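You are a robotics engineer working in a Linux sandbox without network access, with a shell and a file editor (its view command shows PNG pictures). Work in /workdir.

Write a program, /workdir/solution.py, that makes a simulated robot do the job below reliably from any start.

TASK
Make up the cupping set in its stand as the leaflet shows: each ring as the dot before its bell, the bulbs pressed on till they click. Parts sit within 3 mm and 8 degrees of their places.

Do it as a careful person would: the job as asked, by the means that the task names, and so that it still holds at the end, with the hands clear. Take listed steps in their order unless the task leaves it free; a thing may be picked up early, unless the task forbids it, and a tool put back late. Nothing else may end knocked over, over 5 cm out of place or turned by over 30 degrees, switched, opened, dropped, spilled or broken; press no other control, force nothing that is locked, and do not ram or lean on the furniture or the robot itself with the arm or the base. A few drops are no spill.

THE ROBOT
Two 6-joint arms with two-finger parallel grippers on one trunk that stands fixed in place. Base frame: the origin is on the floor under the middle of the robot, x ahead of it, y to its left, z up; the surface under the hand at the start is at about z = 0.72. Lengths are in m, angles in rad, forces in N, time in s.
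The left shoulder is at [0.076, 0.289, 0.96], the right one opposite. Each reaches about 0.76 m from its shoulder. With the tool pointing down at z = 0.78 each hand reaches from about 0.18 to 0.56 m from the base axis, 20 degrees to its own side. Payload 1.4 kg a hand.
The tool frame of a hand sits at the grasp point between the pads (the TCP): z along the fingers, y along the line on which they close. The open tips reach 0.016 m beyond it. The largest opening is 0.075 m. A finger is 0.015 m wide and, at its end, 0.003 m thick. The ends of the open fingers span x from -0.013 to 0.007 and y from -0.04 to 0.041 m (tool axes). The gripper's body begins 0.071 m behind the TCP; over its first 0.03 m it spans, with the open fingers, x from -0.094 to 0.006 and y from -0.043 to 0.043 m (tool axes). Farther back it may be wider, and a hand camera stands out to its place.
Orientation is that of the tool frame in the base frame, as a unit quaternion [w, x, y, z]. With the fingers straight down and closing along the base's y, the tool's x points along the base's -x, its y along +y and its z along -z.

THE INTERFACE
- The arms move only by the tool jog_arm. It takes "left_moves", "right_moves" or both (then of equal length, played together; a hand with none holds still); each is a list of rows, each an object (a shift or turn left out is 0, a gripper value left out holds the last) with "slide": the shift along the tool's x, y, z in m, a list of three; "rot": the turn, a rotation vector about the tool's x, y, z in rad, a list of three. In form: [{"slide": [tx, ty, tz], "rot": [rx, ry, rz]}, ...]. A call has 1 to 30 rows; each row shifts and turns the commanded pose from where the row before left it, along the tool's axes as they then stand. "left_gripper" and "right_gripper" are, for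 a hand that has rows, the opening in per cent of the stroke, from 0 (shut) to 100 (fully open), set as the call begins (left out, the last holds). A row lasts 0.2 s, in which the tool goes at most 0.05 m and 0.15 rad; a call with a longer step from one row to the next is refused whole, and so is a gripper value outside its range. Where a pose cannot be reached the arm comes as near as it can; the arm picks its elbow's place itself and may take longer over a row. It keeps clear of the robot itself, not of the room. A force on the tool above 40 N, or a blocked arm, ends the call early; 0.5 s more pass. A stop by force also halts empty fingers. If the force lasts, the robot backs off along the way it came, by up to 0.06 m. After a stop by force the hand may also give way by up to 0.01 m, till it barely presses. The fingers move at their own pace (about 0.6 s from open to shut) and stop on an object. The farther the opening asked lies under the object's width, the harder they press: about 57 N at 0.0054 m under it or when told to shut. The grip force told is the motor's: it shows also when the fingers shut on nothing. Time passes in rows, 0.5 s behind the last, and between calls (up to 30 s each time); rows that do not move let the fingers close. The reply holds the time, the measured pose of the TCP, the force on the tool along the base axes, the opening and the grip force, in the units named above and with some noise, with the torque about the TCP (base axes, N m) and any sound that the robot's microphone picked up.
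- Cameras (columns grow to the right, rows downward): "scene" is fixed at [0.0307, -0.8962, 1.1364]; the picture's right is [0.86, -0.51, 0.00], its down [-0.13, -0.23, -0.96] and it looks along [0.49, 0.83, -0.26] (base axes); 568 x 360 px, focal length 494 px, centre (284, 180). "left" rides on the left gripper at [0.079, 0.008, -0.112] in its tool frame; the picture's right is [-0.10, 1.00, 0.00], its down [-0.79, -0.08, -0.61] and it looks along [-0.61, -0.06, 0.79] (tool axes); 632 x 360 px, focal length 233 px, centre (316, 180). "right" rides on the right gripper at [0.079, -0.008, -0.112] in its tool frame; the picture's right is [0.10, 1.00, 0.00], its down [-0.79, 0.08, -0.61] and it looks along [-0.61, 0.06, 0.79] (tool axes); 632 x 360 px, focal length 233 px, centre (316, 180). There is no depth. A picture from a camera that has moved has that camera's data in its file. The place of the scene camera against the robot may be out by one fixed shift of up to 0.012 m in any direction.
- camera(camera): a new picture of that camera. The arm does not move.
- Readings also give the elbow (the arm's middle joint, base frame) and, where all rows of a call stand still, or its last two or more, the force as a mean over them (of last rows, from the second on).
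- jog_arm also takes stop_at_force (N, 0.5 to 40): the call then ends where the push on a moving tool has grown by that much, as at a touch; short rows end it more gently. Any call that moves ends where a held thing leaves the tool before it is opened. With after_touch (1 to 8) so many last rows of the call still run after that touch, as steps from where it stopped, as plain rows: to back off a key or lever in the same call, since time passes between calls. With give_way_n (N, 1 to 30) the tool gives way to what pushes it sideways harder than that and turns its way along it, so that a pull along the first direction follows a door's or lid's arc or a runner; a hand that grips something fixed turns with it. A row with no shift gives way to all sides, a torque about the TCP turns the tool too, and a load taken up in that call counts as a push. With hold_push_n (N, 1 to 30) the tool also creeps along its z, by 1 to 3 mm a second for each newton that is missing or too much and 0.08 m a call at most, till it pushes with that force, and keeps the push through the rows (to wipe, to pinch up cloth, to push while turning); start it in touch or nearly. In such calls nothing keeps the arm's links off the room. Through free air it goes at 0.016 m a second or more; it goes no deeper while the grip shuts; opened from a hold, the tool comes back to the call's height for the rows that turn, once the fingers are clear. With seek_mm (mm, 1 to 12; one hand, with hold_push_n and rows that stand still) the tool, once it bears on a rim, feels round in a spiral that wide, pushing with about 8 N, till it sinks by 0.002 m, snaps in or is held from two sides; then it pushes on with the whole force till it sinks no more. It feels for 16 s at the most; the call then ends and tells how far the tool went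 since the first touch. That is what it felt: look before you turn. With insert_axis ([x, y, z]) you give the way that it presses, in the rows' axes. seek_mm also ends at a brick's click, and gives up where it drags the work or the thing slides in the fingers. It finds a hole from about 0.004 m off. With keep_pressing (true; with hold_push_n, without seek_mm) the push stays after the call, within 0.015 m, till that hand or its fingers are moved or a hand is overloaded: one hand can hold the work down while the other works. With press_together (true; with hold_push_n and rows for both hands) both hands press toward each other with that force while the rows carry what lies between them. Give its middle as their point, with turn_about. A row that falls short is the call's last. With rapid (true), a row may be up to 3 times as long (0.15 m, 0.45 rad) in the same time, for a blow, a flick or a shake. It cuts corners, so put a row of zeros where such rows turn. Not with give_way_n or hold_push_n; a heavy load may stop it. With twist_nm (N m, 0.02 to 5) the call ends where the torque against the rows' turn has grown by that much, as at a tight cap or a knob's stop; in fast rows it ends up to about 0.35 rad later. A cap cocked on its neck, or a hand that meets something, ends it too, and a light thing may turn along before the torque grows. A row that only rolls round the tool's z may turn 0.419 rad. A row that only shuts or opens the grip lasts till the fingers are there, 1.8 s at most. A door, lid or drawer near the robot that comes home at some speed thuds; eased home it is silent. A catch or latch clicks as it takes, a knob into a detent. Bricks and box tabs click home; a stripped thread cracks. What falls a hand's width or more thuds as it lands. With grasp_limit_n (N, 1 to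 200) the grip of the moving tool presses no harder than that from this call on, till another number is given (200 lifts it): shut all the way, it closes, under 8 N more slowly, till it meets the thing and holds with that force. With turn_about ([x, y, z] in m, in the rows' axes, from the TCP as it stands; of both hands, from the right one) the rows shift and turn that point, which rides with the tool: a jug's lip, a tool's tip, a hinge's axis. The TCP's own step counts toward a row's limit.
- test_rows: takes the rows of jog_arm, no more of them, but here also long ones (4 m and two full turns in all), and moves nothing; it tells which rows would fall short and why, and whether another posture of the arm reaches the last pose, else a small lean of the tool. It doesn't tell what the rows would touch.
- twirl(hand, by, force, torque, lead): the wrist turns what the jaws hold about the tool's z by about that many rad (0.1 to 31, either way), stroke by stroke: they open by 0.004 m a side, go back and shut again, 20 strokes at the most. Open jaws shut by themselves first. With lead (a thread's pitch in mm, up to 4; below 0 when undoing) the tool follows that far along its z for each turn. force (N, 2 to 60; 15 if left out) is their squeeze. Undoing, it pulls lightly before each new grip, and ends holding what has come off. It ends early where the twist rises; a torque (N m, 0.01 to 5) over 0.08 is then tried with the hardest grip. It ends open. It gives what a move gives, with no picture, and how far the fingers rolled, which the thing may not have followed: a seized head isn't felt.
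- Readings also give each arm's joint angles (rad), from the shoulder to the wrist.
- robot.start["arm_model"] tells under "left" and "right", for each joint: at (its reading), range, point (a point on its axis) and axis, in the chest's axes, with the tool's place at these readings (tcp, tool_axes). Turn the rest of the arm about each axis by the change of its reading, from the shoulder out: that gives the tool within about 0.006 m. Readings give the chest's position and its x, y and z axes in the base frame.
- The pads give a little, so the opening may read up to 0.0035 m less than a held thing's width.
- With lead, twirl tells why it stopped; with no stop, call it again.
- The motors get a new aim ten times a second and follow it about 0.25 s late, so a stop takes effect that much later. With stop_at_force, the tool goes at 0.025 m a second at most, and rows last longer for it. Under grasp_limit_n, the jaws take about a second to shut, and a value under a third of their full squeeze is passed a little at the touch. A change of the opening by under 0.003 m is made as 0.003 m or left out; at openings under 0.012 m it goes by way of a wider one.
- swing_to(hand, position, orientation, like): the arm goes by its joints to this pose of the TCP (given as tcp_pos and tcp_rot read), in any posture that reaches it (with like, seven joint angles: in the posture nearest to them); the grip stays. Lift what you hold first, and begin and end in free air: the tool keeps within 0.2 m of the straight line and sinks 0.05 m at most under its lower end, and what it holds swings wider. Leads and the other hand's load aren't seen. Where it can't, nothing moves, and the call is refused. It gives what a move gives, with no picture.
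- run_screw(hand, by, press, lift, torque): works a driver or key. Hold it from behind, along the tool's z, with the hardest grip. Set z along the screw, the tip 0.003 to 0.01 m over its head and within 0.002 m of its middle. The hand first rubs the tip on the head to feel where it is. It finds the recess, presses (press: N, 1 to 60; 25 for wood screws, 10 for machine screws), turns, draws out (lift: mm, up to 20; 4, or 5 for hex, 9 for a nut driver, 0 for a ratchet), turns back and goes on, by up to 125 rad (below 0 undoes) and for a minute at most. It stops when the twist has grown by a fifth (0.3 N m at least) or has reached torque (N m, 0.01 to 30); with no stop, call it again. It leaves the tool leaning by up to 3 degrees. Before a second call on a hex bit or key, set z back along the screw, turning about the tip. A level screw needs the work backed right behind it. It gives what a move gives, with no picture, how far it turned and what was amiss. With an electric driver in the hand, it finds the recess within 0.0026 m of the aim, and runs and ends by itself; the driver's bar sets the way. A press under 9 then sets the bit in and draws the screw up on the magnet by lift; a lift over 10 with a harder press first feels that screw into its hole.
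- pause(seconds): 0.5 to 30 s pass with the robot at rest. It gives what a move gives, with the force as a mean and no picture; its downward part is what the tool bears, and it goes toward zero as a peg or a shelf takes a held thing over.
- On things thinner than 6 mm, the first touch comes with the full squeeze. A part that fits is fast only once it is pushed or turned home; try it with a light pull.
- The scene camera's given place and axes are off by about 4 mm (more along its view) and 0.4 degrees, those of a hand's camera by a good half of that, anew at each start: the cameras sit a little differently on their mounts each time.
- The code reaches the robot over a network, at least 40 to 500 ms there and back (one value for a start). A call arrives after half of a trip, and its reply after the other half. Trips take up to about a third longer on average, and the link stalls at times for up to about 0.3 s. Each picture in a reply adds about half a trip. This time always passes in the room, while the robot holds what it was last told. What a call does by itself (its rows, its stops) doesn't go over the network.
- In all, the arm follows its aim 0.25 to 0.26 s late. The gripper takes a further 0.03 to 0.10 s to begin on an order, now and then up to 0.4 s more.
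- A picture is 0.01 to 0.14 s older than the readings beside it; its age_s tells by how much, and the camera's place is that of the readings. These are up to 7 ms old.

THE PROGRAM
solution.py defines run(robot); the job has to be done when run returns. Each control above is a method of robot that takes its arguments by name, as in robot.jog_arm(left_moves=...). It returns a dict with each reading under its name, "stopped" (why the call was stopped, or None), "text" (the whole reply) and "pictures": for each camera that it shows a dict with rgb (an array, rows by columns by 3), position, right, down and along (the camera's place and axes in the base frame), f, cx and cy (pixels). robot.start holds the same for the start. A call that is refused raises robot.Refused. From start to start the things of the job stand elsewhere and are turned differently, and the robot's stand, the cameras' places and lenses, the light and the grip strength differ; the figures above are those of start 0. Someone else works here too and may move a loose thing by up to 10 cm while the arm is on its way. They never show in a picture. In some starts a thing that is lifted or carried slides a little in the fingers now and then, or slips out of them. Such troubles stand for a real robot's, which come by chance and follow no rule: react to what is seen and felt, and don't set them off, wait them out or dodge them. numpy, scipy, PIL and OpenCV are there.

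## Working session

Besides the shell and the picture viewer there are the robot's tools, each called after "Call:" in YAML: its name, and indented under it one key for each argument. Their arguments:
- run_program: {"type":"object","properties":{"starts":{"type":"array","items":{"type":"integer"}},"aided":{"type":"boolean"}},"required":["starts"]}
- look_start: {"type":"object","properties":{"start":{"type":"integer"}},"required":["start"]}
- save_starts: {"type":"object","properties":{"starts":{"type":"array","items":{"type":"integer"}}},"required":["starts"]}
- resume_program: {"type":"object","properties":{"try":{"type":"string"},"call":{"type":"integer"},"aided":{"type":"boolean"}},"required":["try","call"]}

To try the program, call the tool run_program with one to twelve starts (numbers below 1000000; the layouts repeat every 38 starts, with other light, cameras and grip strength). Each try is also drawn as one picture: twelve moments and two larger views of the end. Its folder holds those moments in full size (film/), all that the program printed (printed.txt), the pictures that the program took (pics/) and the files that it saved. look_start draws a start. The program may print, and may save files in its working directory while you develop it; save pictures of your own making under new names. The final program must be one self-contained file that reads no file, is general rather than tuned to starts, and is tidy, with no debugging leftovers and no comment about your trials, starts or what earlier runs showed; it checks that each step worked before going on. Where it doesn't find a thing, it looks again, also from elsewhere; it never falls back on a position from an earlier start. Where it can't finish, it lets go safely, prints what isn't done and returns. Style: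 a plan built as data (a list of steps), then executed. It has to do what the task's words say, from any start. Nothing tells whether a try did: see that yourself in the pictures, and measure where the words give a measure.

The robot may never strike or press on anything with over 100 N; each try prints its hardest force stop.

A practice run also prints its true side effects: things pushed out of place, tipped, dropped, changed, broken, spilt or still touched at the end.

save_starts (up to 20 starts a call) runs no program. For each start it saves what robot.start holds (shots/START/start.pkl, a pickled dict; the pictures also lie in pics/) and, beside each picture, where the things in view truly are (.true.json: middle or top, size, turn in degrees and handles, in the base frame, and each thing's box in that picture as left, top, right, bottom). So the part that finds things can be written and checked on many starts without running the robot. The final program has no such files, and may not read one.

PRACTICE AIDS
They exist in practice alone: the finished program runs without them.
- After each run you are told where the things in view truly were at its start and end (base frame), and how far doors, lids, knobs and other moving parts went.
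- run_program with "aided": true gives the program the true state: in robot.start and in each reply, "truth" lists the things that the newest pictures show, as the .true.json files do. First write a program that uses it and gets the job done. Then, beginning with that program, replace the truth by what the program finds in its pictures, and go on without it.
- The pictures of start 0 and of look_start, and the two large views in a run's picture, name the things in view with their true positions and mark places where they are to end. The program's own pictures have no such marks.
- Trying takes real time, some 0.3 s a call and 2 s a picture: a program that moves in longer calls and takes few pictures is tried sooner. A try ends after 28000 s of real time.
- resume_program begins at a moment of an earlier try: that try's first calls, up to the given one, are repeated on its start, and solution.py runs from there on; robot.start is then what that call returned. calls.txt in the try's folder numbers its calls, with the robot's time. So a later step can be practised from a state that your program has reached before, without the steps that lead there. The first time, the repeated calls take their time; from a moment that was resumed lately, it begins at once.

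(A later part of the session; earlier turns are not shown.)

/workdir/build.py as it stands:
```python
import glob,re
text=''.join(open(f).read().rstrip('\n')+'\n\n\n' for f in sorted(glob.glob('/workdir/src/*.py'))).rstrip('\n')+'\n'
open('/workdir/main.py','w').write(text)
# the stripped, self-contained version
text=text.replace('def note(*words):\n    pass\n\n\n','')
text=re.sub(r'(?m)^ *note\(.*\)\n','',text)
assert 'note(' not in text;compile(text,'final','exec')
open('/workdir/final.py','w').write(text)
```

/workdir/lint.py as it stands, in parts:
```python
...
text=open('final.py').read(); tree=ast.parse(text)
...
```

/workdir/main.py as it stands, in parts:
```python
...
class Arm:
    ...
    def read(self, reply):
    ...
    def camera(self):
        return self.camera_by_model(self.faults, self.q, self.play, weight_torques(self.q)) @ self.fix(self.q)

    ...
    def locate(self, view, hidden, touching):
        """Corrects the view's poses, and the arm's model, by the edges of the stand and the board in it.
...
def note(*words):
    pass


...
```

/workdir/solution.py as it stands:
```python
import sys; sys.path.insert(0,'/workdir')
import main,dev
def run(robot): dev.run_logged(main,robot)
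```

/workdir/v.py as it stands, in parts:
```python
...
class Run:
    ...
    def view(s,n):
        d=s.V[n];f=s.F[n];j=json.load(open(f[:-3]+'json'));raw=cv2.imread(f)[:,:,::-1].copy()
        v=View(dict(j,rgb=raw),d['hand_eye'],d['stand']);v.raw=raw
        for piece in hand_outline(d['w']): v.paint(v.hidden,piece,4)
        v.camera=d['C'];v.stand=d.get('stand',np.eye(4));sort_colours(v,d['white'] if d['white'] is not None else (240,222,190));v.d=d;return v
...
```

```bash
cd /workdir && grep -n "seen" src/g_job.py | head; grep -n "locate" dev.py src/*.py; cat dev.py | head -80; grep -n "note(" src/*.py
```

```text
74:        seen = arm.locate(view, hidden, touching)
83:        note("look", view, seen, touching)
104:        raise Setback("the stand can't be seen")
src/e_arm.py:155:    def locate(self, view, hidden, touching):
src/g_job.py:74:        seen = arm.locate(view, hidden, touching)
import pickle,time,numpy as np,cv2,traceback
np.set_printoptions(precision=1,suppress=True,linewidth=170)
class Logged:
    """records every call"""
    def __init__(s,r): s._r=r;s.start=r.start;s.Refused=r.Refused;s.n=0;s.t=0;s.truth=[];s.calls=[];s.views=[];s.f=open('out.txt','w');s.S=None;s.notes=[];s.stand=None;s.known={}
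    def __getattr__(s,n):
        f=getattr(s._r,n)
        def g(**k):
            r=f(**k);s.n+=1;s.t=r.get('time',s.t)
            if n=='camera':
                s.truth=r.get('truth') or []
                for t in s.truth:
                    if t['name']=='cupping stand' and 'centre' in t:
                        if s.S is None: s.S=np.array(t['centre'])*[1,1,0]
                        now=(tuple(t['centre']),t.get('yaw'))
                        if s.stand and now!=s.stand: s.say('  STAND truly',(t['centre']-s.S)[:2]*1000,t.get('yaw'))
                        s.stand=now
            else:
                extra=[l for l in r['text'].split('\n') if not l.startswith(('time','left_','right_','chest','left joints','right joints','truth','stops so far')) and l.strip()]
                if extra or r['stopped']: s.say('  call',r['stopped'] or ' | '.join(extra)[:200])
            s.calls.append((n,{a:b for a,b in k.items()},{a:b for a,b in r.items() if a not in('pictures','text')}));return r
        return g
    def say(s,*a): print('%d %.0fs'%(s.n,s.t),*a,file=s.f,flush=True)
    def save(s): pickle.dump((s.calls,s.views,s.notes,s.S),open('log.pkl','wb'))
def key_of(shape): return {'oil':'oil','mus':'jade','bul':'bulb'}.get(shape.name[:3]) or ('ring' if shape.bore else shape.name.split()[0]+' cupping')
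def hook(M,R):
    init=M.Worker.__init__
    def init2(W,r): R.W=W;init(W,r)
    M.Worker.__init__=init2
    def against(part,P,truth=None):
        mid=P[:3,3]+P[:3,2]*part.shape.height/2
        T=[t for t in truth or R.truth if key_of(part.shape) in t['name'] and 'centre' in t]
        s='at %s t%.0f'%((mid-(0,0,.72))*1000,M.angle_between(P[:3,2],M.UP)/M.DEG)
        if T and R.S is not None:
            t=min(T,key=lambda t:M.norm(t['centre']-R.S-mid));s+=' err %s true t%d'%((mid+R.S-t['centre'])*1000,t['tilt'])
        return s
    def note(kind,*a):
        W=R.W;arm=W.arm
        if kind=='look':
            v,seen,touching=a
            if R.views and M.norm(R.views[-1]['stand'][:2,3]-v.stand[:2,3])>.0001: R.say('  stand now',v.stand[:2,3]*1000,'%.1f'%(v.stand[1,0]*57.3))
            R.views.append(dict(n=R.n,h=arm.side,w=arm.width,q=arm.q.copy(),hand_eye=arm.hand_eye,C=v.camera,stand=v.stand,fitted=seen.good(),counts=(seen.fitting,seen.in_sight),touching=touching,white=arm.white,truth=R.truth,f=v.f,in_hand=W.in_hand if W.held else None,grip=W.hold.grip if W.held else None,held=W.held.shape.name if W.held else None,parts=[(p.shape.name,p.pose,p.place is not None) for p in W.world.parts]))
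            if not seen.good(): R.say('  stand not fitted',seen.fitting,seen.in_sight)
        elif kind=='found': a[0].score=a[1]
        elif kind=='stock':
            truth=[t for v in R.views[-14:] for t in v['truth']]
            for p in a[0]:
                if p.pose is None: R.say('  LOST',p.shape.name)
                else: R.say('  stock',p.shape.name,against(p,p.pose,truth),'%.2f'%p.score)
        elif kind=='=====':
            t=a[0];l=lambda X:'%.0f/%.0f'%(np.arccos(-X[2,2])/M.DEG,t.arm.joints_for(X)[2]/M.DEG)
            R.say(kind,t.part.shape.name,t.arm.side,'grip %.0f'%(t.hold.grip[2]*1000),l(t.take),l(t.leave),'to',t.place.pose[:2,3]*1000,'cost %.1f cpu %.0f'%(t.cost,time.process_time()))
        elif a and isinstance(a[0],M.Part):
            R.notes.append((R.n,kind,a[0].shape.name,a[1],a[2:]))
            x=''
            if kind=='held': x='hand %s %s'%((W.in_hand[:3,3]+W.in_hand[:3,2]*a[0].shape.height/2)*1000,W.in_hand[:3,2]*57.3)
            R.say(kind,a[0].shape.name,against(a[0],a[1]),'%d/%d'%a[2:4],'%.2f %.1f'%a[4],x)
        else: R.say(kind,*[('%s %s'%(x[:3,3]*1000,x[:3,2]*57.3) if isinstance(x,np.ndarray) and x.shape==(4,4) else round(x,4) if isinstance(x,float) else x) for x in a])
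    M.note=note
def run_logged(M,robot,run=None):
    R=Logged(robot);hook(M,R)
    try: (run or M.run)(R)
    except Exception: R.say(traceback.format_exc());print('CRASH')
    finally: R.say('END cpu %.0f'%time.process_time());R.save()
src/c_sight.py:340:            note("found", part, score)
src/g_job.py:15:def note(*words):
src/g_job.py:83:        note("look", view, seen, touching)
src/g_job.py:134:            note("stock", loose_parts)
src/g_job.py:170:        note("refit", part, P, score * 100, 100, (clear, share))
src/g_job.py:190:        note("held", part, part.pose, 0, 0, clarity(part.shape, part.pose, [sight]))
src/g_job.py:210:        note("placed", part, found, score * 100, fits[0][0] * 100, (clear, share))
src/g_job.py:257:        note("at", arm.miss(tool) * 1000)
src/g_job.py:261:        note("shut", arm.width, hold.width, arm.reply[arm.side + "_grip_force"], inv(arm.tool()) @ part.pose)
src/g_job.py:323:        note("  landed", self.arm.miss(goal(depth), self.in_hand[:3, 3]) * 1000)
src/g_job.py:325:        note("  drawn", self.arm.miss(goal(depth), self.in_hand[:3, 3]) * 1000)
src/g_job.py:330:            note("  pushed", self.arm.miss(goal(0), self.in_hand[:3, 3]) * 1000)
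src/g_job.py:355:                note("  drift", drifts[-1] * 1000)
src/g_job.py:357:            note("  bears", arm.miss(goal(0), self.in_hand[:3, 3]) * 1000)
src/g_job.py:377:        note("=====", transfer)
src/g_job.py:383:        note("=====", transfer)
src/g_job.py:395:                note("  press", force, (arm.tool_at(arm.q) - arm.tool_at(q))[:3, 3] * 1000, np.array(arm.reply[arm.side + "_contact_force"]), arm.width)
src/h_steps.py:117:            note("SETBACK", str(setback))
```

```bash
cd /workdir && python - <<'EOF'
t=open('build.py').read()
t=t.replace("assert 'note(' not in text","text=text.replace('        seen = arm.locate(','        arm.locate(').replace('        view.camera = self.camera()\\n        return seen\\n','        view.camera = self.camera()\\n')\nassert 'note(' not in text")
open('build.py','w').write(t)
EOF
python build.py && python lint.py && diff main.py final.py | grep -c '^[<>]' && cp final.py solution.py && cp final.py final_029.py && python -c "import solution"
```

```text
unused def run
24
```

Call:
run_program:
  starts: [66,67,68,70,71,72,74,75,80,89,92,98]

```text
start 66: the program ran to its end; ended at 1128 s after 685 calls; force stops 0; side effects: none; picture: runs/029_start66/film.png
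truly, at the start (base frame, m): tiny cupping bell middle [0.496, 0.211, 0.759], turned -66.0 degrees; size ring middle [0.344, 0.289, 0.725], turned -18.0 degrees; small cupping bell middle [0.588, 0.173, 0.759], turned -172.0 degrees; size ring middle [0.356, -0.02, 0.731], turned 141.0 degrees; medium cupping bell middle [0.629, -0.101, 0.759], turned -77.0 degrees; size ring middle [0.297, -0.278, 0.725], turned 145.0 degrees; large cupping bell middle [0.504, -0.231, 0.759], turned -55.0 degrees; size ring middle [0.318, -0.081, 0.725], turned -155.0 degrees; glide oil bottle middle [0.589, -0.21, 0.771], turned 123.0 degrees; jade mushroom middle [0.621, 0.107, 0.753], turned -18.0 degrees; suction bulb middle [0.296, 0.106, 0.736], turned 151.0 degrees; suction bulb middle [0.382, 0.292, 0.736], turned -46.0 degrees; suction bulb middle [0.402, -0.155, 0.751], turned -90.0 degrees; suction bulb middle [0.402, -0.225, 0.751], turned -90.0 degrees; cupping stand middle [0.51, -0.01, 0.74], turned -90.0 degrees; orange toner plug middle [0.392, -0.462, 0.726], turned 90.0 degrees
truly, at the end (base frame, m): tiny cupping bell middle [0.486, 0.099, 0.775], turned -82.0 degrees; size ring middle [0.486, 0.098, 0.788], turned -43.0 degrees; small cupping bell middle [0.487, 0.037, 0.775], turned -150.0 degrees; size ring middle [0.486, 0.038, 0.788], turned -83.0 degrees; medium cupping bell middle [0.487, -0.031, 0.775], turned -87.0 degrees; size ring middle [0.487, -0.032, 0.789], turned 55.0 degrees; large cupping bell middle [0.486, -0.106, 0.775], turned -41.0 degrees; size ring middle [0.486, -0.106, 0.789], turned 114.0 degrees; glide oil bottle middle [0.553, 0.059, 0.779], turned 154.0 degrees; jade mushroom middle [0.553, -0.07, 0.761], turned -3.0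 degrees; suction bulb middle [0.486, 0.099, 0.818], turned 133.0 degrees; suction bulb middle [0.487, 0.037, 0.818], turned -105.0 degrees; suction bulb middle [0.486, -0.106, 0.818], turned -83.0 degrees; suction bulb middle [0.487, -0.031, 0.818], turned -69.0 degrees; red toner plug middle [0.392, -0.419, 0.726], turned 90.0 degrees; purple toner plug middle [0.392, -0.377, 0.726], turned 90.0 degrees

start 67: the program crashed; ended at 640 s after 356 calls; force stops 0; side effects: none; picture: runs/029_start67/film.png
truly, at the start (base frame, m): tiny cupping bell middle [0.469, 0.158, 0.759], turned -158.0 degrees; size ring middle [0.369, 0.289, 0.725], turned -4.0 degrees; small cupping bell middle [0.614, -0.032, 0.759], turned 88.0 degrees; size ring middle [0.394, -0.008, 0.733], turned -75.0 degrees; medium cupping bell middle [0.646, -0.216, 0.759], turned 73.0 degrees; size ring middle [0.279, -0.015, 0.725], turned 1.0 degrees; large cupping bell middle [0.478, -0.21, 0.759], turned -90.0 degrees; size ring middle [0.299, -0.064, 0.725], turned -158.0 degrees; glide oil bottle middle [0.65, -0.092, 0.771], turned -61.0 degrees; jade mushroom middle [0.648, 0.131, 0.753], turned -48.0 degrees; suction bulb middle [0.329, 0.209, 0.736], turned -113.0 degrees; suction bulb middle [0.419, 0.105, 0.744], turned 46.0 degrees; suction bulb middle [0.406, -0.133, 0.744], turned 35.0 degrees; suction bulb middle [0.391, -0.306, 0.736], turned 121.0 degrees; cupping stand middle [0.51, -0.01, 0.74], turned -90.0 degrees; yellow toner plug middle [0.392, -0.334, 0.726], turned 90.0 degrees
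truly, at the end (base frame, m): tiny cupping bell middle [0.486, 0.098, 0.775], turned -168.0 degrees; size ring middle [0.369, 0.289, 0.725], turned -4.0 degrees; small cupping bell middle [0.486, 0.037, 0.775], turned 50.0 degrees; size ring middle [0.394, -0.008, 0.733], turned -75.0 degrees; medium cupping bell middle [0.487, -0.031, 0.775], turned 120.0 degrees; size ring middle [0.279, -0.015, 0.725], turned 1.0 degrees; large cupping bell middle [0.486, -0.105, 0.775], turned -53.0 degrees; size ring middle [0.299, -0.064, 0.725], turned -158.0 degrees; glide oil bottle middle [0.552, 0.06, 0.779], turned -46.0 degrees; jade mushroom middle [0.552, -0.07, 0.761], turned -33.0 degrees; suction bulb middle [0.329, 0.209, 0.736], turned -113.0 degrees; suction bulb middle [0.418, 0.106, 0.744], turned 45.0 degrees; suction bulb middle [0.406, -0.129, 0.744], turned 55.0 degrees; suction bulb middle [0.391, -0.306, 0.736], turned 121.0 degrees; cupping stand middle [0.508, -0.01, 0.74], turned -90.0 degrees; parts board middle [0.515, -0.01, 0.73], turned -90.0 degrees
setback: the mushroom isn't where it was
solution.py:1348: RuntimeWarning: invalid value encountered in arccos
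  lean = np.arccos(-tools[which][:, 2, 2])
Traceback (most recent call last):
  File "solution.py", line 2034, in run
    execute(worker, plan)
    ~~~~~~~^^^^^^^^^^^^^^
  File "solution.py", line 2017, in execute
    action, transfer = next_move(worker, left)
                       ~~~~~~~~~^^^^^^^^^^^^^^
  File "solution.py", line 1996, in next_move
    action, transfer = worker.move, early or putting_move(world, arms, steps)
                                             ~~~~~~~~~~~~^^^^^^^^^^^^^^^^^^^^
  File "solution.py", line 1980, in putting_move
    pairs = [pair for pair in zip(*linear_sum_assignment(costs)) if pair in options]
                                   ~~~~~~~~~~~~~~~~~~~~~^^^^^^^
ValueError: matrix contains invalid numeric entries

start 68: the program ran to its end; ended at 1328 s after 752 calls; force stops 0; side effects: none; picture: runs/029_start68/film.png
truly, at the start (base frame, m): tiny cupping bell middle [0.487, 0.304, 0.759], turned 15.0 degrees; size ring middle [0.402, 0.304, 0.733], turned 103.0 degrees; small cupping bell middle [0.585, 0.29, 0.759], turned 114.0 degrees; size ring middle [0.323, -0.197, 0.725], turned 177.0 degrees; medium cupping bell middle [0.555, -0.11, 0.759], turned -90.0 degrees; size ring middle [0.297, -0.004, 0.725], turned 144.0 degrees; large cupping bell middle [0.478, -0.11, 0.759], turned -90.0 degrees; size ring middle [0.307, 0.061, 0.725], turned 97.0 degrees; glide oil bottle middle [0.622, 0.106, 0.771], turned 41.0 degrees; jade mushroom middle [0.616, 0.165, 0.753], turned -71.0 degrees; suction bulb middle [0.302, 0.204, 0.736], turned -65.0 degrees; suction bulb middle [0.326, 0.158, 0.736], turned 38.0 degrees; suction bulb middle [0.429, -0.183, 0.736], turned 26.0 degrees; suction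 bulb middle [0.398, -0.078, 0.744], turned -157.0 degrees; yellow toner plug middle [0.392, -0.234, 0.726], turned 90.0 degrees; purple toner plug middle [0.392, -0.277, 0.726], turned 90.0 degrees
truly, at the end (base frame, m): tiny cupping bell middle [0.485, 0.199, 0.775], turned -13.0 degrees; size ring middle [0.485, 0.198, 0.788], turned 29.0 degrees; small cupping bell middle [0.485, 0.138, 0.775], turned 127.0 degrees; size ring middle [0.485, 0.137, 0.788], turned 53.0 degrees; medium cupping bell middle [0.487, 0.07, 0.775], turned -69.0 degrees; size ring middle [0.487, 0.069, 0.789], turned 80.0 degrees; large cupping bell middle [0.487, -0.006, 0.775], turned -71.0 degrees; size ring middle [0.487, -0.006, 0.789], turned -30.0 degrees; glide oil bottle middle [0.552, 0.16, 0.779], turned 42.0 degrees; jade mushroom middle [0.553, 0.031, 0.761], turned -100.0 degrees; suction bulb middle [0.485, 0.199, 0.818], turned 16.0 degrees; suction bulb middle [0.485, 0.138, 0.818], turned 108.0 degrees; suction bulb middle [0.487, -0.006, 0.818], turned 149.0 degrees; suction bulb middle [0.487, 0.07, 0.818], turned -151.0 degrees; blue toner plug middle [0.392, -0.404, 0.726], turned 90.0 degrees; orange toner plug middle [0.392, -0.362, 0.726], turned 90.0 degrees
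setback: stopped in row 6 (left hand): the held thing left the tool; the commanded pose is now the measured one

start 70: the program ran to its end; ended at 1553 s after 911 calls; force stops 0; side effects: none; picture: runs/029_start70/film.png
truly, at the start (base frame, m): tiny cupping bell middle [0.535, 0.211, 0.759], turned 175.0 degrees; size ring middle [0.343, 0.066, 0.725], turned 142.0 degrees; small cupping bell middle [0.682, 0.118, 0.759], turned -45.0 degrees; size ring middle [0.351, -0.311, 0.725], turned -84.0 degrees; medium cupping bell middle [0.678, -0.005, 0.759], turned -19.0 degrees; size ring middle [0.359, -0.007, 0.725], turned 154.0 degrees; large cupping bell middle [0.568, -0.194, 0.759], turned -118.0 degrees; size ring middle [0.373, -0.093, 0.725], turned -126.0 degrees; glide oil bottle middle [0.673, -0.23, 0.771], turned -42.0 degrees; jade mushroom middle [0.67, 0.19, 0.753], turned -90.0 degrees; suction bulb middle [0.341, 0.14, 0.736], turned -167.0 degrees; suction bulb middle [0.475, 0.179, 0.744], turned -157.0 degrees; suction bulb middle [0.452, -0.155, 0.751], turned -90.0 degrees; suction bulb middle [0.452, -0.225, 0.751], turned -90.0 degrees; blue toner plug middle [0.442, -0.504, 0.726], turned 90.0 degrees; orange toner plug middle [0.442, -0.462, 0.726], turned 90.0 degrees
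truly, at the end (base frame, m): tiny cupping bell middle [0.536, 0.098, 0.775], turned 159.0 degrees; size ring middle [0.536, 0.098, 0.788], turned -90.0 degrees; small cupping bell middle [0.538, 0.037, 0.775], turned -38.0 degrees; size ring middle [0.538, 0.037, 0.788], turned 56.0 degrees; medium cupping bell middle [0.536, -0.032, 0.775], turned 1.0 degrees; size ring middle [0.536, -0.032, 0.789], turned -41.0 degrees; large cupping bell middle [0.535, -0.107, 0.775], turned -105.0 degrees; size ring middle [0.536, -0.107, 0.789], turned 120.0 degrees; glide oil bottle middle [0.603, 0.059, 0.779], turned -12.0 degrees; jade mushroom middle [0.603, -0.07, 0.761], turned -104.0 degrees; suction bulb middle [0.536, 0.098, 0.818], turned 136.0 degrees; suction bulb middle [0.538, 0.037, 0.818], turned -154.0 degrees; suction bulb middle [0.536, -0.032, 0.818], turned -82.0 degrees; suction bulb middle [0.535, -0.107, 0.818], turned -74.0 degrees; red toner plug middle [0.442, -0.419, 0.726], turned 90.0 degrees; purple toner plug middle [0.442, -0.377, 0.726], turned 90.0 degrees
setback: the purple ring doesn't go in

start 71: the program ran to its end; ended at 1254 s after 746 calls; force stops 0; side effects: none; picture: runs/029_start71/film.png
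truly, at the start (base frame, m): tiny cupping bell middle [0.538, 0.189, 0.759], turned 161.0 degrees; size ring middle [0.449, 0.155, 0.733], turned 72.0 degrees; small cupping bell middle [0.684, 0.017, 0.759], turned 2.0 degrees; size ring middle [0.35, -0.334, 0.725], turned -152.0 degrees; medium cupping bell middle [0.697, -0.136, 0.759], turned 180.0 degrees; size ring middle [0.347, -0.197, 0.725], turned 141.0 degrees; large cupping bell middle [0.556, -0.307, 0.759], turned 48.0 degrees; size ring middle [0.357, -0.109, 0.725], turned 121.0 degrees; glide oil bottle middle [0.615, -0.227, 0.771], turned -79.0 degrees; jade mushroom middle [0.693, -0.08, 0.753], turned 178.0 degrees; suction bulb middle [0.381, 0.067, 0.736], turned 156.0 degrees; suction bulb middle [0.376, 0.261, 0.736], turned 64.0 degrees; suction bulb middle [0.452, -0.205, 0.751], turned -90.0 degrees; suction bulb middle [0.452, -0.275, 0.751], turned -90.0 degrees; yellow toner plug middle [0.442, -0.384, 0.726], turned 90.0 degrees; purple toner plug middle [0.442, -0.427, 0.726], turned 90.0 degrees
truly, at the end (base frame, m): tiny cupping bell middle [0.536, 0.048, 0.775], turned 148.0 degrees; size ring middle [0.536, 0.047, 0.788], turned 132.0 degrees; small cupping bell middle [0.536, -0.013, 0.775], turned -4.0 degrees; size ring middle [0.536, -0.013, 0.788], turned 112.0 degrees; medium cupping bell middle [0.536, -0.082, 0.775], turned 169.0 degrees; size ring middle [0.536, -0.082, 0.789], turned 24.0 degrees; large cupping bell middle [0.537, -0.155, 0.775], turned 72.0 degrees; size ring middle [0.536, -0.155, 0.789], turned -164.0 degrees; glide oil bottle middle [0.603, 0.009, 0.779], turned -57.0 degrees; jade mushroom middle [0.603, -0.12, 0.761], turned 171.0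 degrees; suction bulb middle [0.536, -0.013, 0.818], turned 155.0 degrees; suction bulb middle [0.536, 0.048, 0.818], turned 111.0 degrees; suction bulb middle [0.537, -0.155, 0.818], turned -82.0 degrees; suction bulb middle [0.536, -0.082, 0.818], turned -67.0 degrees; purple toner plug middle [0.442, -0.427, 0.726], turned 90.0 degrees; yellow toner plug middle [0.442, -0.384, 0.726], turned 90.0 degrees
setback: the small bell isn't where it was

start 72: the program ran to its end; ended at 1224 s after 760 calls; force stops 0; side effects: none; picture: runs/029_start72/film.png
truly, at the start (base frame, m): tiny cupping bell middle [0.517, 0.169, 0.759], turned 129.0 degrees; size ring middle [0.39, 0.242, 0.725], turned 47.0 degrees; small cupping bell middle [0.61, 0.153, 0.759], turned 75.0 degrees; size ring middle [0.404, -0.174, 0.73], turned 154.0 degrees; medium cupping bell middle [0.696, -0.252, 0.759], turned 158.0 degrees; size ring middle [0.44, -0.364, 0.725], turned 152.0 degrees; large cupping bell middle [0.528, -0.26, 0.759], turned -90.0 degrees; size ring middle [0.373, -0.109, 0.725], turned -158.0 degrees; glide oil bottle middle [0.703, -0.182, 0.771], turned 25.0 degrees; jade mushroom middle [0.687, -0.008, 0.753], turned 26.0 degrees; suction bulb middle [0.342, 0.036, 0.736], turned 117.0 degrees; suction bulb middle [0.337, 0.114, 0.736], turned 168.0 degrees; suction bulb middle [0.452, -0.205, 0.751], turned -90.0 degrees; suction bulb middle [0.452, -0.275, 0.751], turned -90.0 degrees; cupping stand middle [0.56, -0.06, 0.74], turned -90.0 degrees; orange toner plug middle [0.442, -0.512, 0.726], turned 90.0 degrees
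truly, at the end (base frame, m): tiny cupping bell middle [0.537, 0.047, 0.775], turned 122.0 degrees; size ring middle [0.536, 0.047, 0.788], turned -74.0 degrees; small cupping bell middle [0.536, -0.014, 0.775], turned 35.0 degrees; size ring middle [0.536, -0.014, 0.788], turned -68.0 degrees; medium cupping bell middle [0.537, -0.083, 0.775], turned 172.0 degrees; size ring middle [0.536, -0.083, 0.789], turned -26.0 degrees; large cupping bell middle [0.536, -0.157, 0.775], turned -75.0 degrees; size ring middle [0.536, -0.157, 0.789], turned 90.0 degrees; glide oil bottle middle [0.603, 0.008, 0.779], turned 69.0 degrees; jade mushroom middle [0.603, -0.121, 0.761], turned 4.0 degrees; suction bulb middle [0.536, -0.014, 0.818], turned 172.0 degrees; suction bulb middle [0.537, 0.047, 0.818], turned 160.0 degrees; suction bulb middle [0.537, -0.083, 0.818], turned -97.0 degrees; suction bulb middle [0.536, -0.157, 0.818], turned -83.0 degrees; purple toner plug middle [0.442, -0.427, 0.726], turned 90.0 degrees; yellow toner plug middle [0.442, -0.384, 0.726], turned 90.0 degrees
setback: stopped in row 6 (right hand): the held thing left the tool; the commanded pose is now the measured one

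start 74: the program ran to its end; ended at 1174 s after 652 calls; force stops 0; side effects: none; picture: runs/029_start74/film.png
truly, at the start (base frame, m): tiny cupping bell middle [0.491, 0.238, 0.759], turned -91.0 degrees; size ring middle [0.352, 0.093, 0.73], turned -42.0 degrees; small cupping bell middle [0.545, 0.16, 0.759], turned -90.0 degrees; size ring middle [0.367, -0.085, 0.733], turned -161.0 degrees; medium cupping bell middle [0.59, -0.208, 0.759], turned -43.0 degrees; size ring middle [0.318, -0.284, 0.725], turned 159.0 degrees; large cupping bell middle [0.478, -0.227, 0.759], turned 159.0 degrees; size ring middle [0.268, -0.229, 0.725], turned 136.0 degrees; glide oil bottle middle [0.637, -0.05, 0.771], turned -147.0 degrees; jade mushroom middle [0.629, 0.132, 0.753], turned -71.0 degrees; suction bulb middle [0.285, 0.063, 0.736], turned 140.0 degrees; suction bulb middle [0.444, 0.181, 0.744], turned -25.0 degrees; suction bulb middle [0.397, -0.288, 0.736], turned -113.0 degrees; suction bulb middle [0.402, -0.225, 0.751], turned -90.0 degrees; cupping stand middle [0.51, -0.01, 0.74], turned -90.0 degrees; yellow toner plug middle [0.392, -0.334, 0.726], turned 90.0 degrees
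truly, at the end (base frame, m): tiny cupping bell middle [0.486, 0.098, 0.775], turned -115.0 degrees; size ring middle [0.486, 0.098, 0.788], turned 29.0 degrees; small cupping bell middle [0.487, 0.037, 0.775], turned -72.0 degrees; size ring middle [0.487, 0.037, 0.788], turned 31.0 degrees; medium cupping bell middle [0.486, -0.032, 0.775], turned -16.0 degrees; size ring middle [0.486, -0.032, 0.789], turned -64.0 degrees; large cupping bell middle [0.486, -0.106, 0.775], turned 174.0 degrees; size ring middle [0.486, -0.106, 0.789], turned 38.0 degrees; glide oil bottle middle [0.554, 0.06, 0.779], turned -132.0 degrees; jade mushroom middle [0.554, -0.07, 0.761], turned -86.0 degrees; suction bulb middle [0.486, 0.098, 0.818], turned 178.0 degrees; suction bulb middle [0.486, -0.032, 0.818], turned 56.0 degrees; suction bulb middle [0.487, 0.037, 0.818], turned -149.0 degrees; suction bulb middle [0.486, -0.106, 0.818], turned -61.0 degrees; red toner plug middle [0.392, -0.419, 0.726], turned 90.0 degrees; purple toner plug middle [0.392, -0.377, 0.726], turned 90.0 degrees

start 75: the program ran to its end; ended at 1201 s after 741 calls; force stops 0; side effects: none; picture: runs/029_start75/film.png
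truly, at the start (base frame, m): tiny cupping bell middle [0.525, 0.24, 0.759], turned -90.0 degrees; size ring middle [0.426, 0.352, 0.725], turned -11.0 degrees; small cupping bell middle [0.645, 0.26, 0.759], turned 164.0 degrees; size ring middle [0.4, -0.17, 0.729], turned -137.0 degrees; medium cupping bell middle [0.683, -0.01, 0.759], turned 2.0 degrees; size ring middle [0.345, 0.031, 0.725], turned -172.0 degrees; large cupping bell middle [0.539, -0.206, 0.759], turned -86.0 degrees; size ring middle [0.402, 0.009, 0.73], turned 22.0 degrees; glide oil bottle middle [0.668, -0.13, 0.771], turned 112.0 degrees; jade mushroom middle [0.689, 0.094, 0.753], turned 107.0 degrees; suction bulb middle [0.363, 0.149, 0.736], turned 71.0 degrees; suction bulb middle [0.497, 0.32, 0.736], turned 20.0 degrees; suction bulb middle [0.452, -0.105, 0.751], turned -90.0 degrees; suction bulb middle [0.452, -0.175, 0.751], turned -90.0 degrees; green toner plug middle [0.442, -0.497, 0.726], turned 90.0 degrees; blue toner plug middle [0.442, -0.454, 0.726], turned 90.0 degrees
truly, at the end (base frame, m): tiny cupping bell middle [0.536, 0.148, 0.775], turned -97.0 degrees; size ring middle [0.536, 0.148, 0.788], turned -100.0 degrees; small cupping bell middle [0.535, 0.086, 0.775], turned 156.0 degrees; size ring middle [0.535, 0.086, 0.788], turned 22.0 degrees; medium cupping bell middle [0.536, 0.019, 0.775], turned 26.0 degrees; size ring middle [0.536, 0.018, 0.789], turned 174.0 degrees; large cupping bell middle [0.535, -0.057, 0.775], turned -70.0 degrees; size ring middle [0.535, -0.058, 0.789], turned 167.0 degrees; glide oil bottle middle [0.602, 0.109, 0.779], turned 126.0 degrees; jade mushroom middle [0.602, -0.022, 0.761], turned 85.0 degrees; suction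 bulb middle [0.535, 0.086, 0.818], turned 163.0 degrees; suction bulb middle [0.536, 0.148, 0.818], turned 119.0 degrees; suction bulb middle [0.536, 0.019, 0.818], turned -74.0 degrees; suction bulb middle [0.535, -0.057, 0.818], turned -81.0 degrees; orange toner plug middle [0.442, -0.412, 0.726], turned 90.0 degrees; red toner plug middle [0.442, -0.369, 0.726], turned 90.0 degrees

start 80: the program ran to its end; ended at 1802 s after 1041 calls; force stops 1, the hardest at 45 N; side effects: none; picture: runs/029_start80/film.png
truly, at the start (base frame, m): tiny cupping bell middle [0.518, 0.208, 0.734], turned 14.0 degrees; size ring middle [0.366, 0.011, 0.725], turned -109.0 degrees; small cupping bell middle [0.709, 0.107, 0.759], turned 180.0 degrees; size ring middle [0.356, -0.273, 0.725], turned 11.0 degrees; medium cupping bell middle [0.657, -0.284, 0.759], turned 98.0 degrees; size ring middle [0.403, -0.336, 0.73], turned 71.0 degrees; large cupping bell middle [0.528, -0.31, 0.759], turned -90.0 degrees; size ring middle [0.354, -0.169, 0.725], turned 160.0 degrees; glide oil bottle middle [0.697, -0.19, 0.771], turned 135.0 degrees; jade mushroom middle [0.684, -0.062, 0.753], turned 117.0 degrees; suction bulb middle [0.334, 0.159, 0.736], turned 178.0 degrees; suction bulb middle [0.36, 0.072, 0.736], turned 180.0 degrees; suction bulb middle [0.47, -0.168, 0.744], turned 63.0 degrees; suction bulb middle [0.452, -0.325, 0.751], turned -90.0 degrees; purple face towel middle [0.5, 0.326, 0.743], its own corners [[0.428, 0.404, 0.728], [0.422, 0.247, 0.739], [0.564, 0.255, 0.753], [0.516, 0.382, 0.763]], 29% lying open; white towel dish middle [0.5, 0.325, 0.74], turned -90.0 degrees
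truly, at the end (base frame, m): tiny cupping bell middle [0.537, -0.002, 0.775], turned 99.0 degrees; size ring middle [0.537, -0.002, 0.788], turned -104.0 degrees; small cupping bell middle [0.538, -0.063, 0.775], turned 113.0 degrees; size ring middle [0.539, -0.064, 0.788], turned 145.0 degrees; medium cupping bell middle [0.537, -0.131, 0.775], turned 109.0 degrees; size ring middle [0.536, -0.131, 0.789], turned -166.0 degrees; large cupping bell middle [0.536, -0.207, 0.775], turned -75.0 degrees; size ring middle [0.535, -0.207, 0.789], turned -125.0 degrees; glide oil bottle middle [0.604, -0.04, 0.779], turned 157.0 degrees; jade mushroom middle [0.603, -0.171, 0.761], turned -137.0 degrees; suction bulb middle [0.537, -0.002, 0.818], turned 55.0 degrees; suction bulb middle [0.538, -0.063, 0.818], turned 133.0 degrees; suction bulb middle [0.537, -0.131, 0.818], turned 88.0 degrees; suction bulb middle [0.536, -0.207, 0.818], turned -65.0 degrees; yellow toner plug middle [0.442, -0.434, 0.726], turned 90.0 degrees; purple toner plug middle [0.442, -0.477, 0.726], turned 90.0 degrees
setback: the mushroom has been moved
setback: the fingers don't get round the mushroom
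setback: the mushroom isn't where it was
setback: stopped in row 1 (right hand): the force on the tool passed its limit at 45 N (the readings are from after the stop); the commanded pose is now the measured one

start 89: the program ran to its end; ended at 1223 s after 788 calls; force stops 0; side effects: none; picture: runs/029_start89/film.png
truly, at the start (base frame, m): tiny cupping bell middle [0.533, 0.254, 0.734], turned -179.0 degrees; size ring middle [0.365, 0.088, 0.725], turned -35.0 degrees; small cupping bell middle [0.675, 0.107, 0.759], turned -107.0 degrees; size ring middle [0.326, -0.086, 0.725], turned -135.0 degrees; medium cupping bell middle [0.691, -0.234, 0.759], turned 118.0 degrees; size ring middle [0.358, -0.181, 0.725], turned -48.0 degrees; large cupping bell middle [0.528, -0.26, 0.759], turned -90.0 degrees; size ring middle [0.363, -0.034, 0.725], turned -73.0 degrees; glide oil bottle middle [0.708, -0.078, 0.771], turned -87.0 degrees; jade mushroom middle [0.703, -0.018, 0.753], turned -78.0 degrees; suction bulb middle [0.349, 0.035, 0.736], turned 176.0 degrees; suction bulb middle [0.344, 0.229, 0.736], turned 118.0 degrees; suction bulb middle [0.452, -0.205, 0.751], turned -90.0 degrees; suction bulb middle [0.496, -0.341, 0.736], turned -70.0 degrees; yellow toner plug middle [0.442, -0.384, 0.726], turned 90.0 degrees; cupping stand middle [0.56, -0.06, 0.74], turned -90.0 degrees
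truly, at the end (base frame, m): tiny cupping bell middle [0.537, 0.048, 0.775], turned -25.0 degrees; size ring middle [0.537, 0.048, 0.788], turned -163.0 degrees; small cupping bell middle [0.538, -0.014, 0.775], turned -101.0 degrees; size ring middle [0.538, -0.014, 0.788], turned -22.0 degrees; medium cupping bell middle [0.539, -0.081, 0.775], turned 130.0 degrees; size ring middle [0.538, -0.081, 0.789], turned -157.0 degrees; large cupping bell middle [0.537, -0.157, 0.775], turned -80.0 degrees; size ring middle [0.537, -0.157, 0.789], turned 174.0 degrees; glide oil bottle middle [0.604, 0.01, 0.779], turned -81.0 degrees; jade mushroom middle [0.604, -0.12, 0.761], turned -77.0 degrees; suction bulb middle [0.537, 0.048, 0.818], turned -174.0 degrees; suction bulb middle [0.538, -0.014, 0.818], turned 120.0 degrees; suction bulb middle [0.537, -0.157, 0.818], turned -90.0 degrees; suction bulb middle [0.539, -0.081, 0.818], turned -111.0 degrees; yellow toner plug middle [0.442, -0.384, 0.726], turned 90.0 degrees; purple toner plug middle [0.442, -0.427, 0.726], turned 90.0 degrees
setback: the fingers don't get round the bulb

start 92: the program ran to its end; ended at 3696 s after 1659 calls; force stops 1, the hardest at 44 N; side effects: none; picture: runs/029_start92/film.png
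truly, at the start (base frame, m): tiny cupping bell middle [0.487, 0.214, 0.733], turned -9.0 degrees; size ring middle [0.377, 0.179, 0.725], turned -2.0 degrees; small cupping bell middle [0.703, -0.025, 0.759], turned 108.0 degrees; size ring middle [0.329, -0.183, 0.725], turned 169.0 degrees; medium cupping bell middle [0.699, -0.257, 0.759], turned -1.0 degrees; size ring middle [0.413, -0.328, 0.733], turned -9.0 degrees; large cupping bell middle [0.528, -0.31, 0.759], turned -90.0 degrees; size ring middle [0.368, -0.101, 0.725], turned -41.0 degrees; glide oil bottle middle [0.705, -0.319, 0.771], turned 128.0 degrees; jade mushroom middle [0.645, 0.092, 0.753], turned 42.0 degrees; suction bulb middle [0.504, 0.089, 0.744], turned -179.0 degrees; suction bulb middle [0.442, 0.002, 0.744], turned 164.0 degrees; suction bulb middle [0.452, -0.255, 0.751], turned -90.0 degrees; suction bulb middle [0.485, -0.389, 0.739], turned -101.0 degrees; purple face towel middle [0.5, 0.326, 0.743], its own corners [[0.428, 0.404, 0.728], [0.422, 0.247, 0.739], [0.564, 0.255, 0.753], [0.516, 0.382, 0.763]], 29% lying open; white towel dish middle [0.5, 0.325, 0.74], turned -90.0 degrees
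truly, at the end (base frame, m): tiny cupping bell middle [0.537, -0.002, 0.775], turned 136.0 degrees; size ring middle [0.537, -0.002, 0.788], turned -36.0 degrees; small cupping bell middle [0.539, -0.063, 0.775], turned 103.0 degrees; size ring middle [0.539, -0.063, 0.788], turned -73.0 degrees; medium cupping bell middle [0.537, -0.132, 0.775], turned 16.0 degrees; size ring middle [0.537, -0.132, 0.789], turned -86.0 degrees; large cupping bell middle [0.537, -0.206, 0.775], turned -112.0 degrees; size ring middle [0.537, -0.206, 0.789], turned 15.0 degrees; glide oil bottle middle [0.605, -0.04, 0.779], turned 150.0 degrees; jade mushroom middle [0.604, -0.17, 0.761], turned -46.0 degrees; suction bulb middle [0.537, -0.002, 0.818], turned 124.0 degrees; suction bulb middle [0.537, -0.132, 0.818], turned 145.0 degrees; suction bulb middle [0.537, -0.206, 0.818], turned -89.0 degrees; suction bulb middle [0.539, -0.063, 0.818], turned -54.0 degrees; yellow toner plug middle [0.442, -0.434, 0.726], turned 89.0 degrees; purple toner plug middle [0.442, -0.477, 0.726], turned 90.0 degrees
setback: the mushroom has been moved
setback: stopped in row 1 (left hand): the force on the tool passed its limit at 44 N (the readings are from after the stop); the commanded pose is now the measured one
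setback: the tiny bell isn't where it was
setback: the small bell can't be found
setback: the small bell can't be found
setback: the small bell can't be found
setback: the small bell can't be found
setback: the small bell can't be found
setback: the small bell can't be found
setback: the fingers don't get round the bulb

start 98: the program ran to its end; ended at 1060 s after 632 calls; force stops 0; side effects: none; picture: runs/029_start98/film.png
truly, at the start (base frame, m): tiny cupping bell middle [0.329, 0.143, 0.751], turned -90.0 degrees; size ring middle [0.433, 0.268, 0.733], turned -166.0 degrees; small cupping bell middle [0.547, 0.29, 0.759], turned -90.0 degrees; size ring middle [0.286, 0.033, 0.725], turned 41.0 degrees; medium cupping bell middle [0.634, 0.22, 0.759], turned -51.0 degrees; size ring middle [0.295, -0.086, 0.725], turned 179.0 degrees; large cupping bell middle [0.481, -0.15, 0.759], turned 125.0 degrees; size ring middle [0.383, 0.024, 0.733], turned 105.0 degrees; glide oil bottle middle [0.617, -0.069, 0.771], turned 142.0 degrees; jade mushroom middle [0.641, 0.138, 0.753], turned -130.0 degrees; suction bulb middle [0.296, 0.277, 0.736], turned 138.0 degrees; suction bulb middle [0.373, 0.324, 0.744], turned 57.0 degrees; suction bulb middle [0.402, -0.055, 0.751], turned -90.0 degrees; suction bulb middle [0.402, -0.125, 0.751], turned -90.0 degrees; yellow toner plug middle [0.392, -0.234, 0.726], turned 90.0 degrees; purple toner plug middle [0.392, -0.277, 0.726], turned 90.0 degrees
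truly, at the end (base frame, m): tiny cupping bell middle [0.484, 0.198, 0.775], turned -79.0 degrees; size ring middle [0.485, 0.198, 0.788], turned -170.0 degrees; small cupping bell middle [0.485, 0.138, 0.775], turned -74.0 degrees; size ring middle [0.484, 0.138, 0.788], turned 49.0 degrees; medium cupping bell middle [0.485, 0.069, 0.775], turned -48.0 degrees; size ring middle [0.485, 0.069, 0.789], turned 137.0 degrees; large cupping bell middle [0.487, -0.007, 0.775], turned 139.0 degrees; size ring middle [0.486, -0.006, 0.789], turned -73.0 degrees; glide oil bottle middle [0.552, 0.161, 0.779], turned 166.0 degrees; jade mushroom middle [0.552, 0.031, 0.761], turned -146.0 degrees; suction bulb middle [0.485, 0.138, 0.818], turned -172.0 degrees; suction bulb middle [0.484, 0.198, 0.818], turned 151.0 degrees; suction bulb middle [0.485, 0.069, 0.818], turned -67.0 degrees; suction bulb middle [0.487, -0.007, 0.818], turned -82.0 degrees; blue toner plug middle [0.392, -0.404, 0.726], turned 90.0 degrees; green toner plug middle [0.392, -0.447, 0.726], turned 90.0 degrees
```

```bash
cd /workdir; ls runs | grep 029; ls runs/029_start92; ls runs/029_start92/pics | wc -l; ls runs/029_start92/pics | head -8; head -c 1500 runs/029_start92/calls.txt; grep -n "arccos\|arcsin\|sqrt" final.py
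```

```text
029_start66
029_start67
029_start68
029_start70
029_start71
029_start72
029_start74
029_start75
029_start80
029_start89
029_start92
029_start98
calls.txt
film
film.png
pics
printed.txt
solution.py
1244
000_left.json
000_left.png
000_right.json
000_right.png
000_scene.json
000_scene.png
004_left.json
004_left.png
1 3.0 s jog_arm
2 7.1 s jog_arm
3 7.2 s camera
4 13.5 s jog_arm
5 13.6 s camera
6 18.5 s jog_arm
7 18.5 s camera
8 22.7 s jog_arm
9 22.8 s camera
10 27.6 s jog_arm
11 27.7 s camera
12 33.0 s jog_arm
13 33.1 s camera
14 36.2 s jog_arm
15 36.3 s camera
16 42.3 s jog_arm
17 46.4 s jog_arm
18 46.5 s camera
19 52.4 s jog_arm
20 52.5 s camera
21 56.8 s jog_arm
22 56.8 s camera
23 60.4 s jog_arm
24 60.4 s camera
25 65.7 s jog_arm
26 65.8 s camera
27 72.4 s jog_arm
28 72.5 s camera
29 77.2 s jog_arm
30 77.4 s camera
31 103.3 s jog_arm
32 103.4 s camera
33 107.4 s jog_arm
34 107.5 s camera
35 112.2 s jog_arm
36 112.3 s camera
37 116.4 s jog_arm
38 116.5 s camera
39 121.8 s jog_arm
40 121.8 s camera
41 124.6 s jog_arm
42 124.6 s camera
43 130.6 s jog_arm
44 136.8 s jog_arm
45 136.8 s camera
46 142.1 s jog_arm
47 142.1 s camera
48 146.8 s jog_arm
49 146.9 s camera
50 150.1 s jog_arm
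51 150.1 s camera
52 155.7 s jog_arm
53 155.7 s camera
54 158.4 s jog_arm
55 158.5 s camera
56 190.7 s jog_arm
57 190.8 s camera
58 195.5 s jog_arm
59 195.5 s camera
60 199.8 s jog_arm
61 200.0 s camera
62 205.3 s jog_arm
63 205.4 s camera
64 209.7 s jog_arm
65 209.7 s camera
66 214.2 s jog_arm
67 214.2 s camera
68 218.5 s jog_arm
69 221.1 s jog_arm
70 221.2 s camera
71 226.2 s jog_arm
72 226.3 s camera
73 231.5 s jog_arm
74 231.5 s camera
75 236.0 s jog_arm
76 236.1 s camera
77 240.6 s jog_arm
78 240.6 s camera
79 244.1 s jog_arm
80 244.2 s camera
81 279.5 s jog_arm
82 284.6 s jog_arm
83 284.6 s camera
84 275:    return np.arccos(np.clip(np.sum(unit(a) * unit(b), -1), -1, 1))
138:    elbow = np.where(abs(c) < 1, np.arccos(np.clip(c, -1, 1)), np.nan)
142:                     -np.arcsin(np.clip(Q[..., 1, 2], -1, 1)), np.arctan2(Q[..., 1, 0], Q[..., 1, 1])], -1)
1100:            blur = 1.5 * view.f * ((np.sqrt(np.trace(spread[:3, :3])) + slide) / .25 + np.sqrt(np.trace(spread[3:, 3:])))
1348:    lean = np.arccos(-tools[which][:, 2, 2])
1476:    costs = 6 * distances + (np.arccos(-sight[:, 2]) - .35) ** 2 + .15 * sideways ** 2
```

View /workdir/runs/029_start92/film.png

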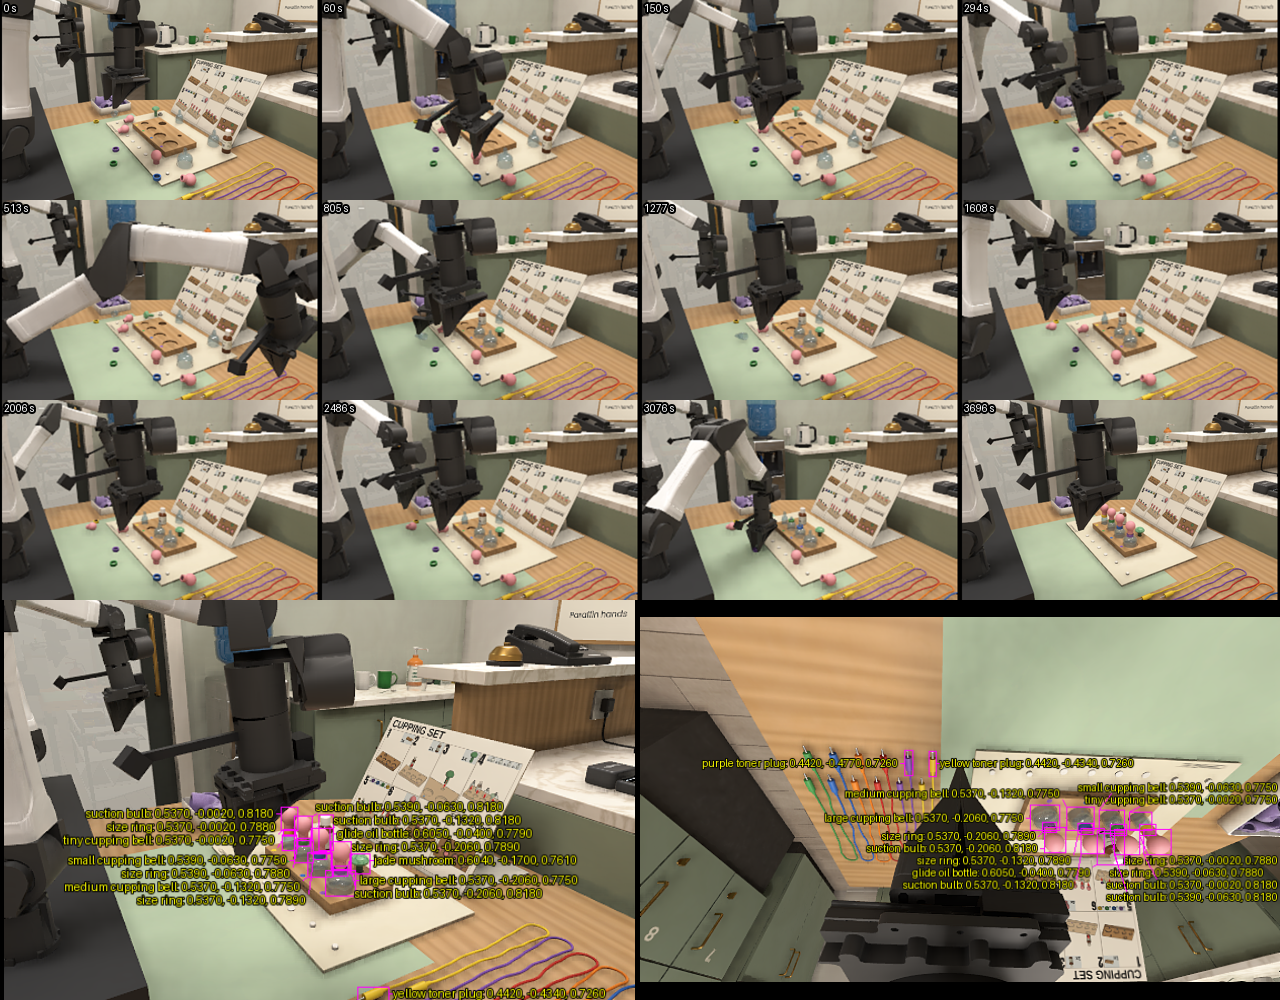

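```bash
cd /workdir && for s in 80 92; do echo == $s; grep -n -B6 -A4 swing_to runs/029_start$s/calls.txt | cut -d- -f2- | tr '\n' ';'; echo; done; cat mont.py | head -30; cat runs/029_start92/pics/004_left.json
```

```text
== 80
444 907.2 s jog_arm;445 907.3 s camera;446 908.9 s jog_arm;447 909.9 s jog_arm;448 910.0 s camera;449 911.5 s jog_arm;450:450 912.2 s swing_to;451 913.6 s jog_arm;452 915.0 s jog_arm;453 921.8 s jog_arm;454 925.0 s jog_arm;
== 92
351 840.1 s camera;352 841.3 s jog_arm;353 842.0 s jog_arm;354 842.8 s jog_arm;355 843.6 s jog_arm;356 844.7 s jog_arm;357:357 845.5 s swing_to;358 846.9 s jog_arm;359 848.2 s jog_arm;360 855.0 s jog_arm;361 856.2 s jog_arm;
import sys,cv2,numpy as np
out=sys.argv[1]; n=int(sys.argv[2]); s=float(sys.argv[3]); fs=sys.argv[4:]
ims=[]
for f in fs:
    im=cv2.imread(f); c=np.zeros((360,632,3),np.uint8); 
    if im.shape[0]!=360 or im.shape[1]>632: k=min(360/im.shape[0],632/im.shape[1]); im=cv2.resize(im,None,fx=k,fy=k,interpolation=cv2.INTER_AREA)
    c[:im.shape[0],:im.shape[1]]=im[:360,:632]
    c=cv2.resize(c,None,fx=s,fy=s,interpolation=cv2.INTER_CUBIC if s>1 else cv2.INTER_AREA)
    cv2.putText(c,'/'.join(f.split('/')[-3:]).replace('pics/','').replace('.png',''),(3,14),0,0.5,(0,255,255),1); ims.append(c)
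while len(ims)%n: ims.append(ims[0]*0)
cv2.imwrite(out,np.vstack([np.hstack(ims[i:i+n]) for i in range(0,len(ims),n)]))
{"position": [0.2661, 0.1317, 1.045], "right": [0.2853, 0.9578, 0.0359], "down": [0.4658, -0.1713, 0.8682], "along": [0.8377, -0.231, -0.495], "f": 233.3, "cx": 316.0, "cy": 180.0, "age_s": 0.043}
```

```bash
cd /workdir && rm -f tmp/a.png tmp/b.png; ls runs/029_start92/pics/*.png | sed 's/.*\///' | sort -n | awk -F_ '$1>=325 && $1<=372' | tr '\n' ' '; echo; ls runs/029_start80/pics/*.png | sed 's/.*\///' | sort -n | awk -F_ '$1>=420 && $1<=460' | tr '\n' ' '; sed -n 325,372p runs/029_start92/calls.txt | tr '\n' ';'; echo; sed -n 415,460p runs/029_start80/calls.txt | tr '\n' ';'
```

```text
327_right.png 333_right.png 336_right.png 338_right.png 340_right.png 344_right.png 348_left.png 351_left.png 354_left.png 358_left.png 360_left.png 363_left.png 366_left.png 372_left.png 
421_right.png 428_right.png 430_right.png 432_right.png 434_right.png 438_right.png 442_right.png 445_right.png 448_right.png 456_right.png 458_right.png 460_right.png 325 771.3 s jog_arm;326 772.3 s jog_arm;327 772.4 s camera;328 773.3 s jog_arm;329 774.1 s jog_arm;330 774.9 s jog_arm;331 776.2 s jog_arm;332 777.6 s jog_arm;333 777.7 s camera;334 779.1 s jog_arm;335 779.2 s camera;336 780.3 s jog_arm;337 781.6 s jog_arm;338 783.2 s jog_arm;339 783.2 s camera;340 784.5 s jog_arm;341 805.4 s jog_arm;342 805.4 s camera;343 827.6 s jog_arm;344 827.6 s camera;345 834.6 s jog_arm;346 836.1 s jog_arm;347 837.5 s jog_arm;348 837.5 s camera;349 839.0 s jog_arm;350 840.0 s jog_arm;351 840.1 s camera;352 841.3 s jog_arm;353 842.0 s jog_arm;354 842.8 s jog_arm;355 843.6 s jog_arm;356 844.7 s jog_arm;357 845.5 s swing_to;358 846.9 s jog_arm;359 848.2 s jog_arm;360 855.0 s jog_arm;361 856.2 s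 jog_arm;362 856.2 s camera;363 860.6 s jog_arm;364 860.7 s camera;365 865.0 s jog_arm;366 865.1 s camera;367 869.4 s jog_arm;368 869.5 s camera;369 874.9 s jog_arm;370 874.9 s camera;371 877.9 s jog_arm;372 877.9 s camera;
415 862.9 s jog_arm;416 863.0 s camera;417 868.2 s jog_arm;418 868.3 s camera;419 869.7 s jog_arm;420 871.7 s jog_arm;421 871.8 s camera;422 872.9 s jog_arm;423 873.6 s jog_arm;424 874.4 s jog_arm;425 875.2 s jog_arm;426 876.6 s jog_arm;427 878.2 s jog_arm;428 878.3 s camera;429 882.2 s jog_arm;430 882.3 s camera;431 885.0 s jog_arm;432 885.1 s camera;433 886.6 s jog_arm;434 886.7 s camera;435 888.6 s jog_arm;436 890.0 s jog_arm;437 891.4 s jog_arm;438 891.5 s camera;439 892.9 s jog_arm;440 898.2 s jog_arm;441 898.3 s camera;442 905.3 s jog_arm;443 906.0 s jog_arm;444 907.2 s jog_arm;445 907.3 s camera;446 908.9 s jog_arm;447 909.9 s jog_arm;448 910.0 s camera;449 911.5 s jog_arm;450 912.2 s swing_to;451 913.6 s jog_arm;452 915.0 s jog_arm;453 921.8 s jog_arm;454 925.0 s jog_arm;455 925.0 s camera;456 930.0 s jog_arm;457 930.1 s camera;458 934.1 s jog_arm;459 934.1 s camera;460 939.9 s jog_arm;
```

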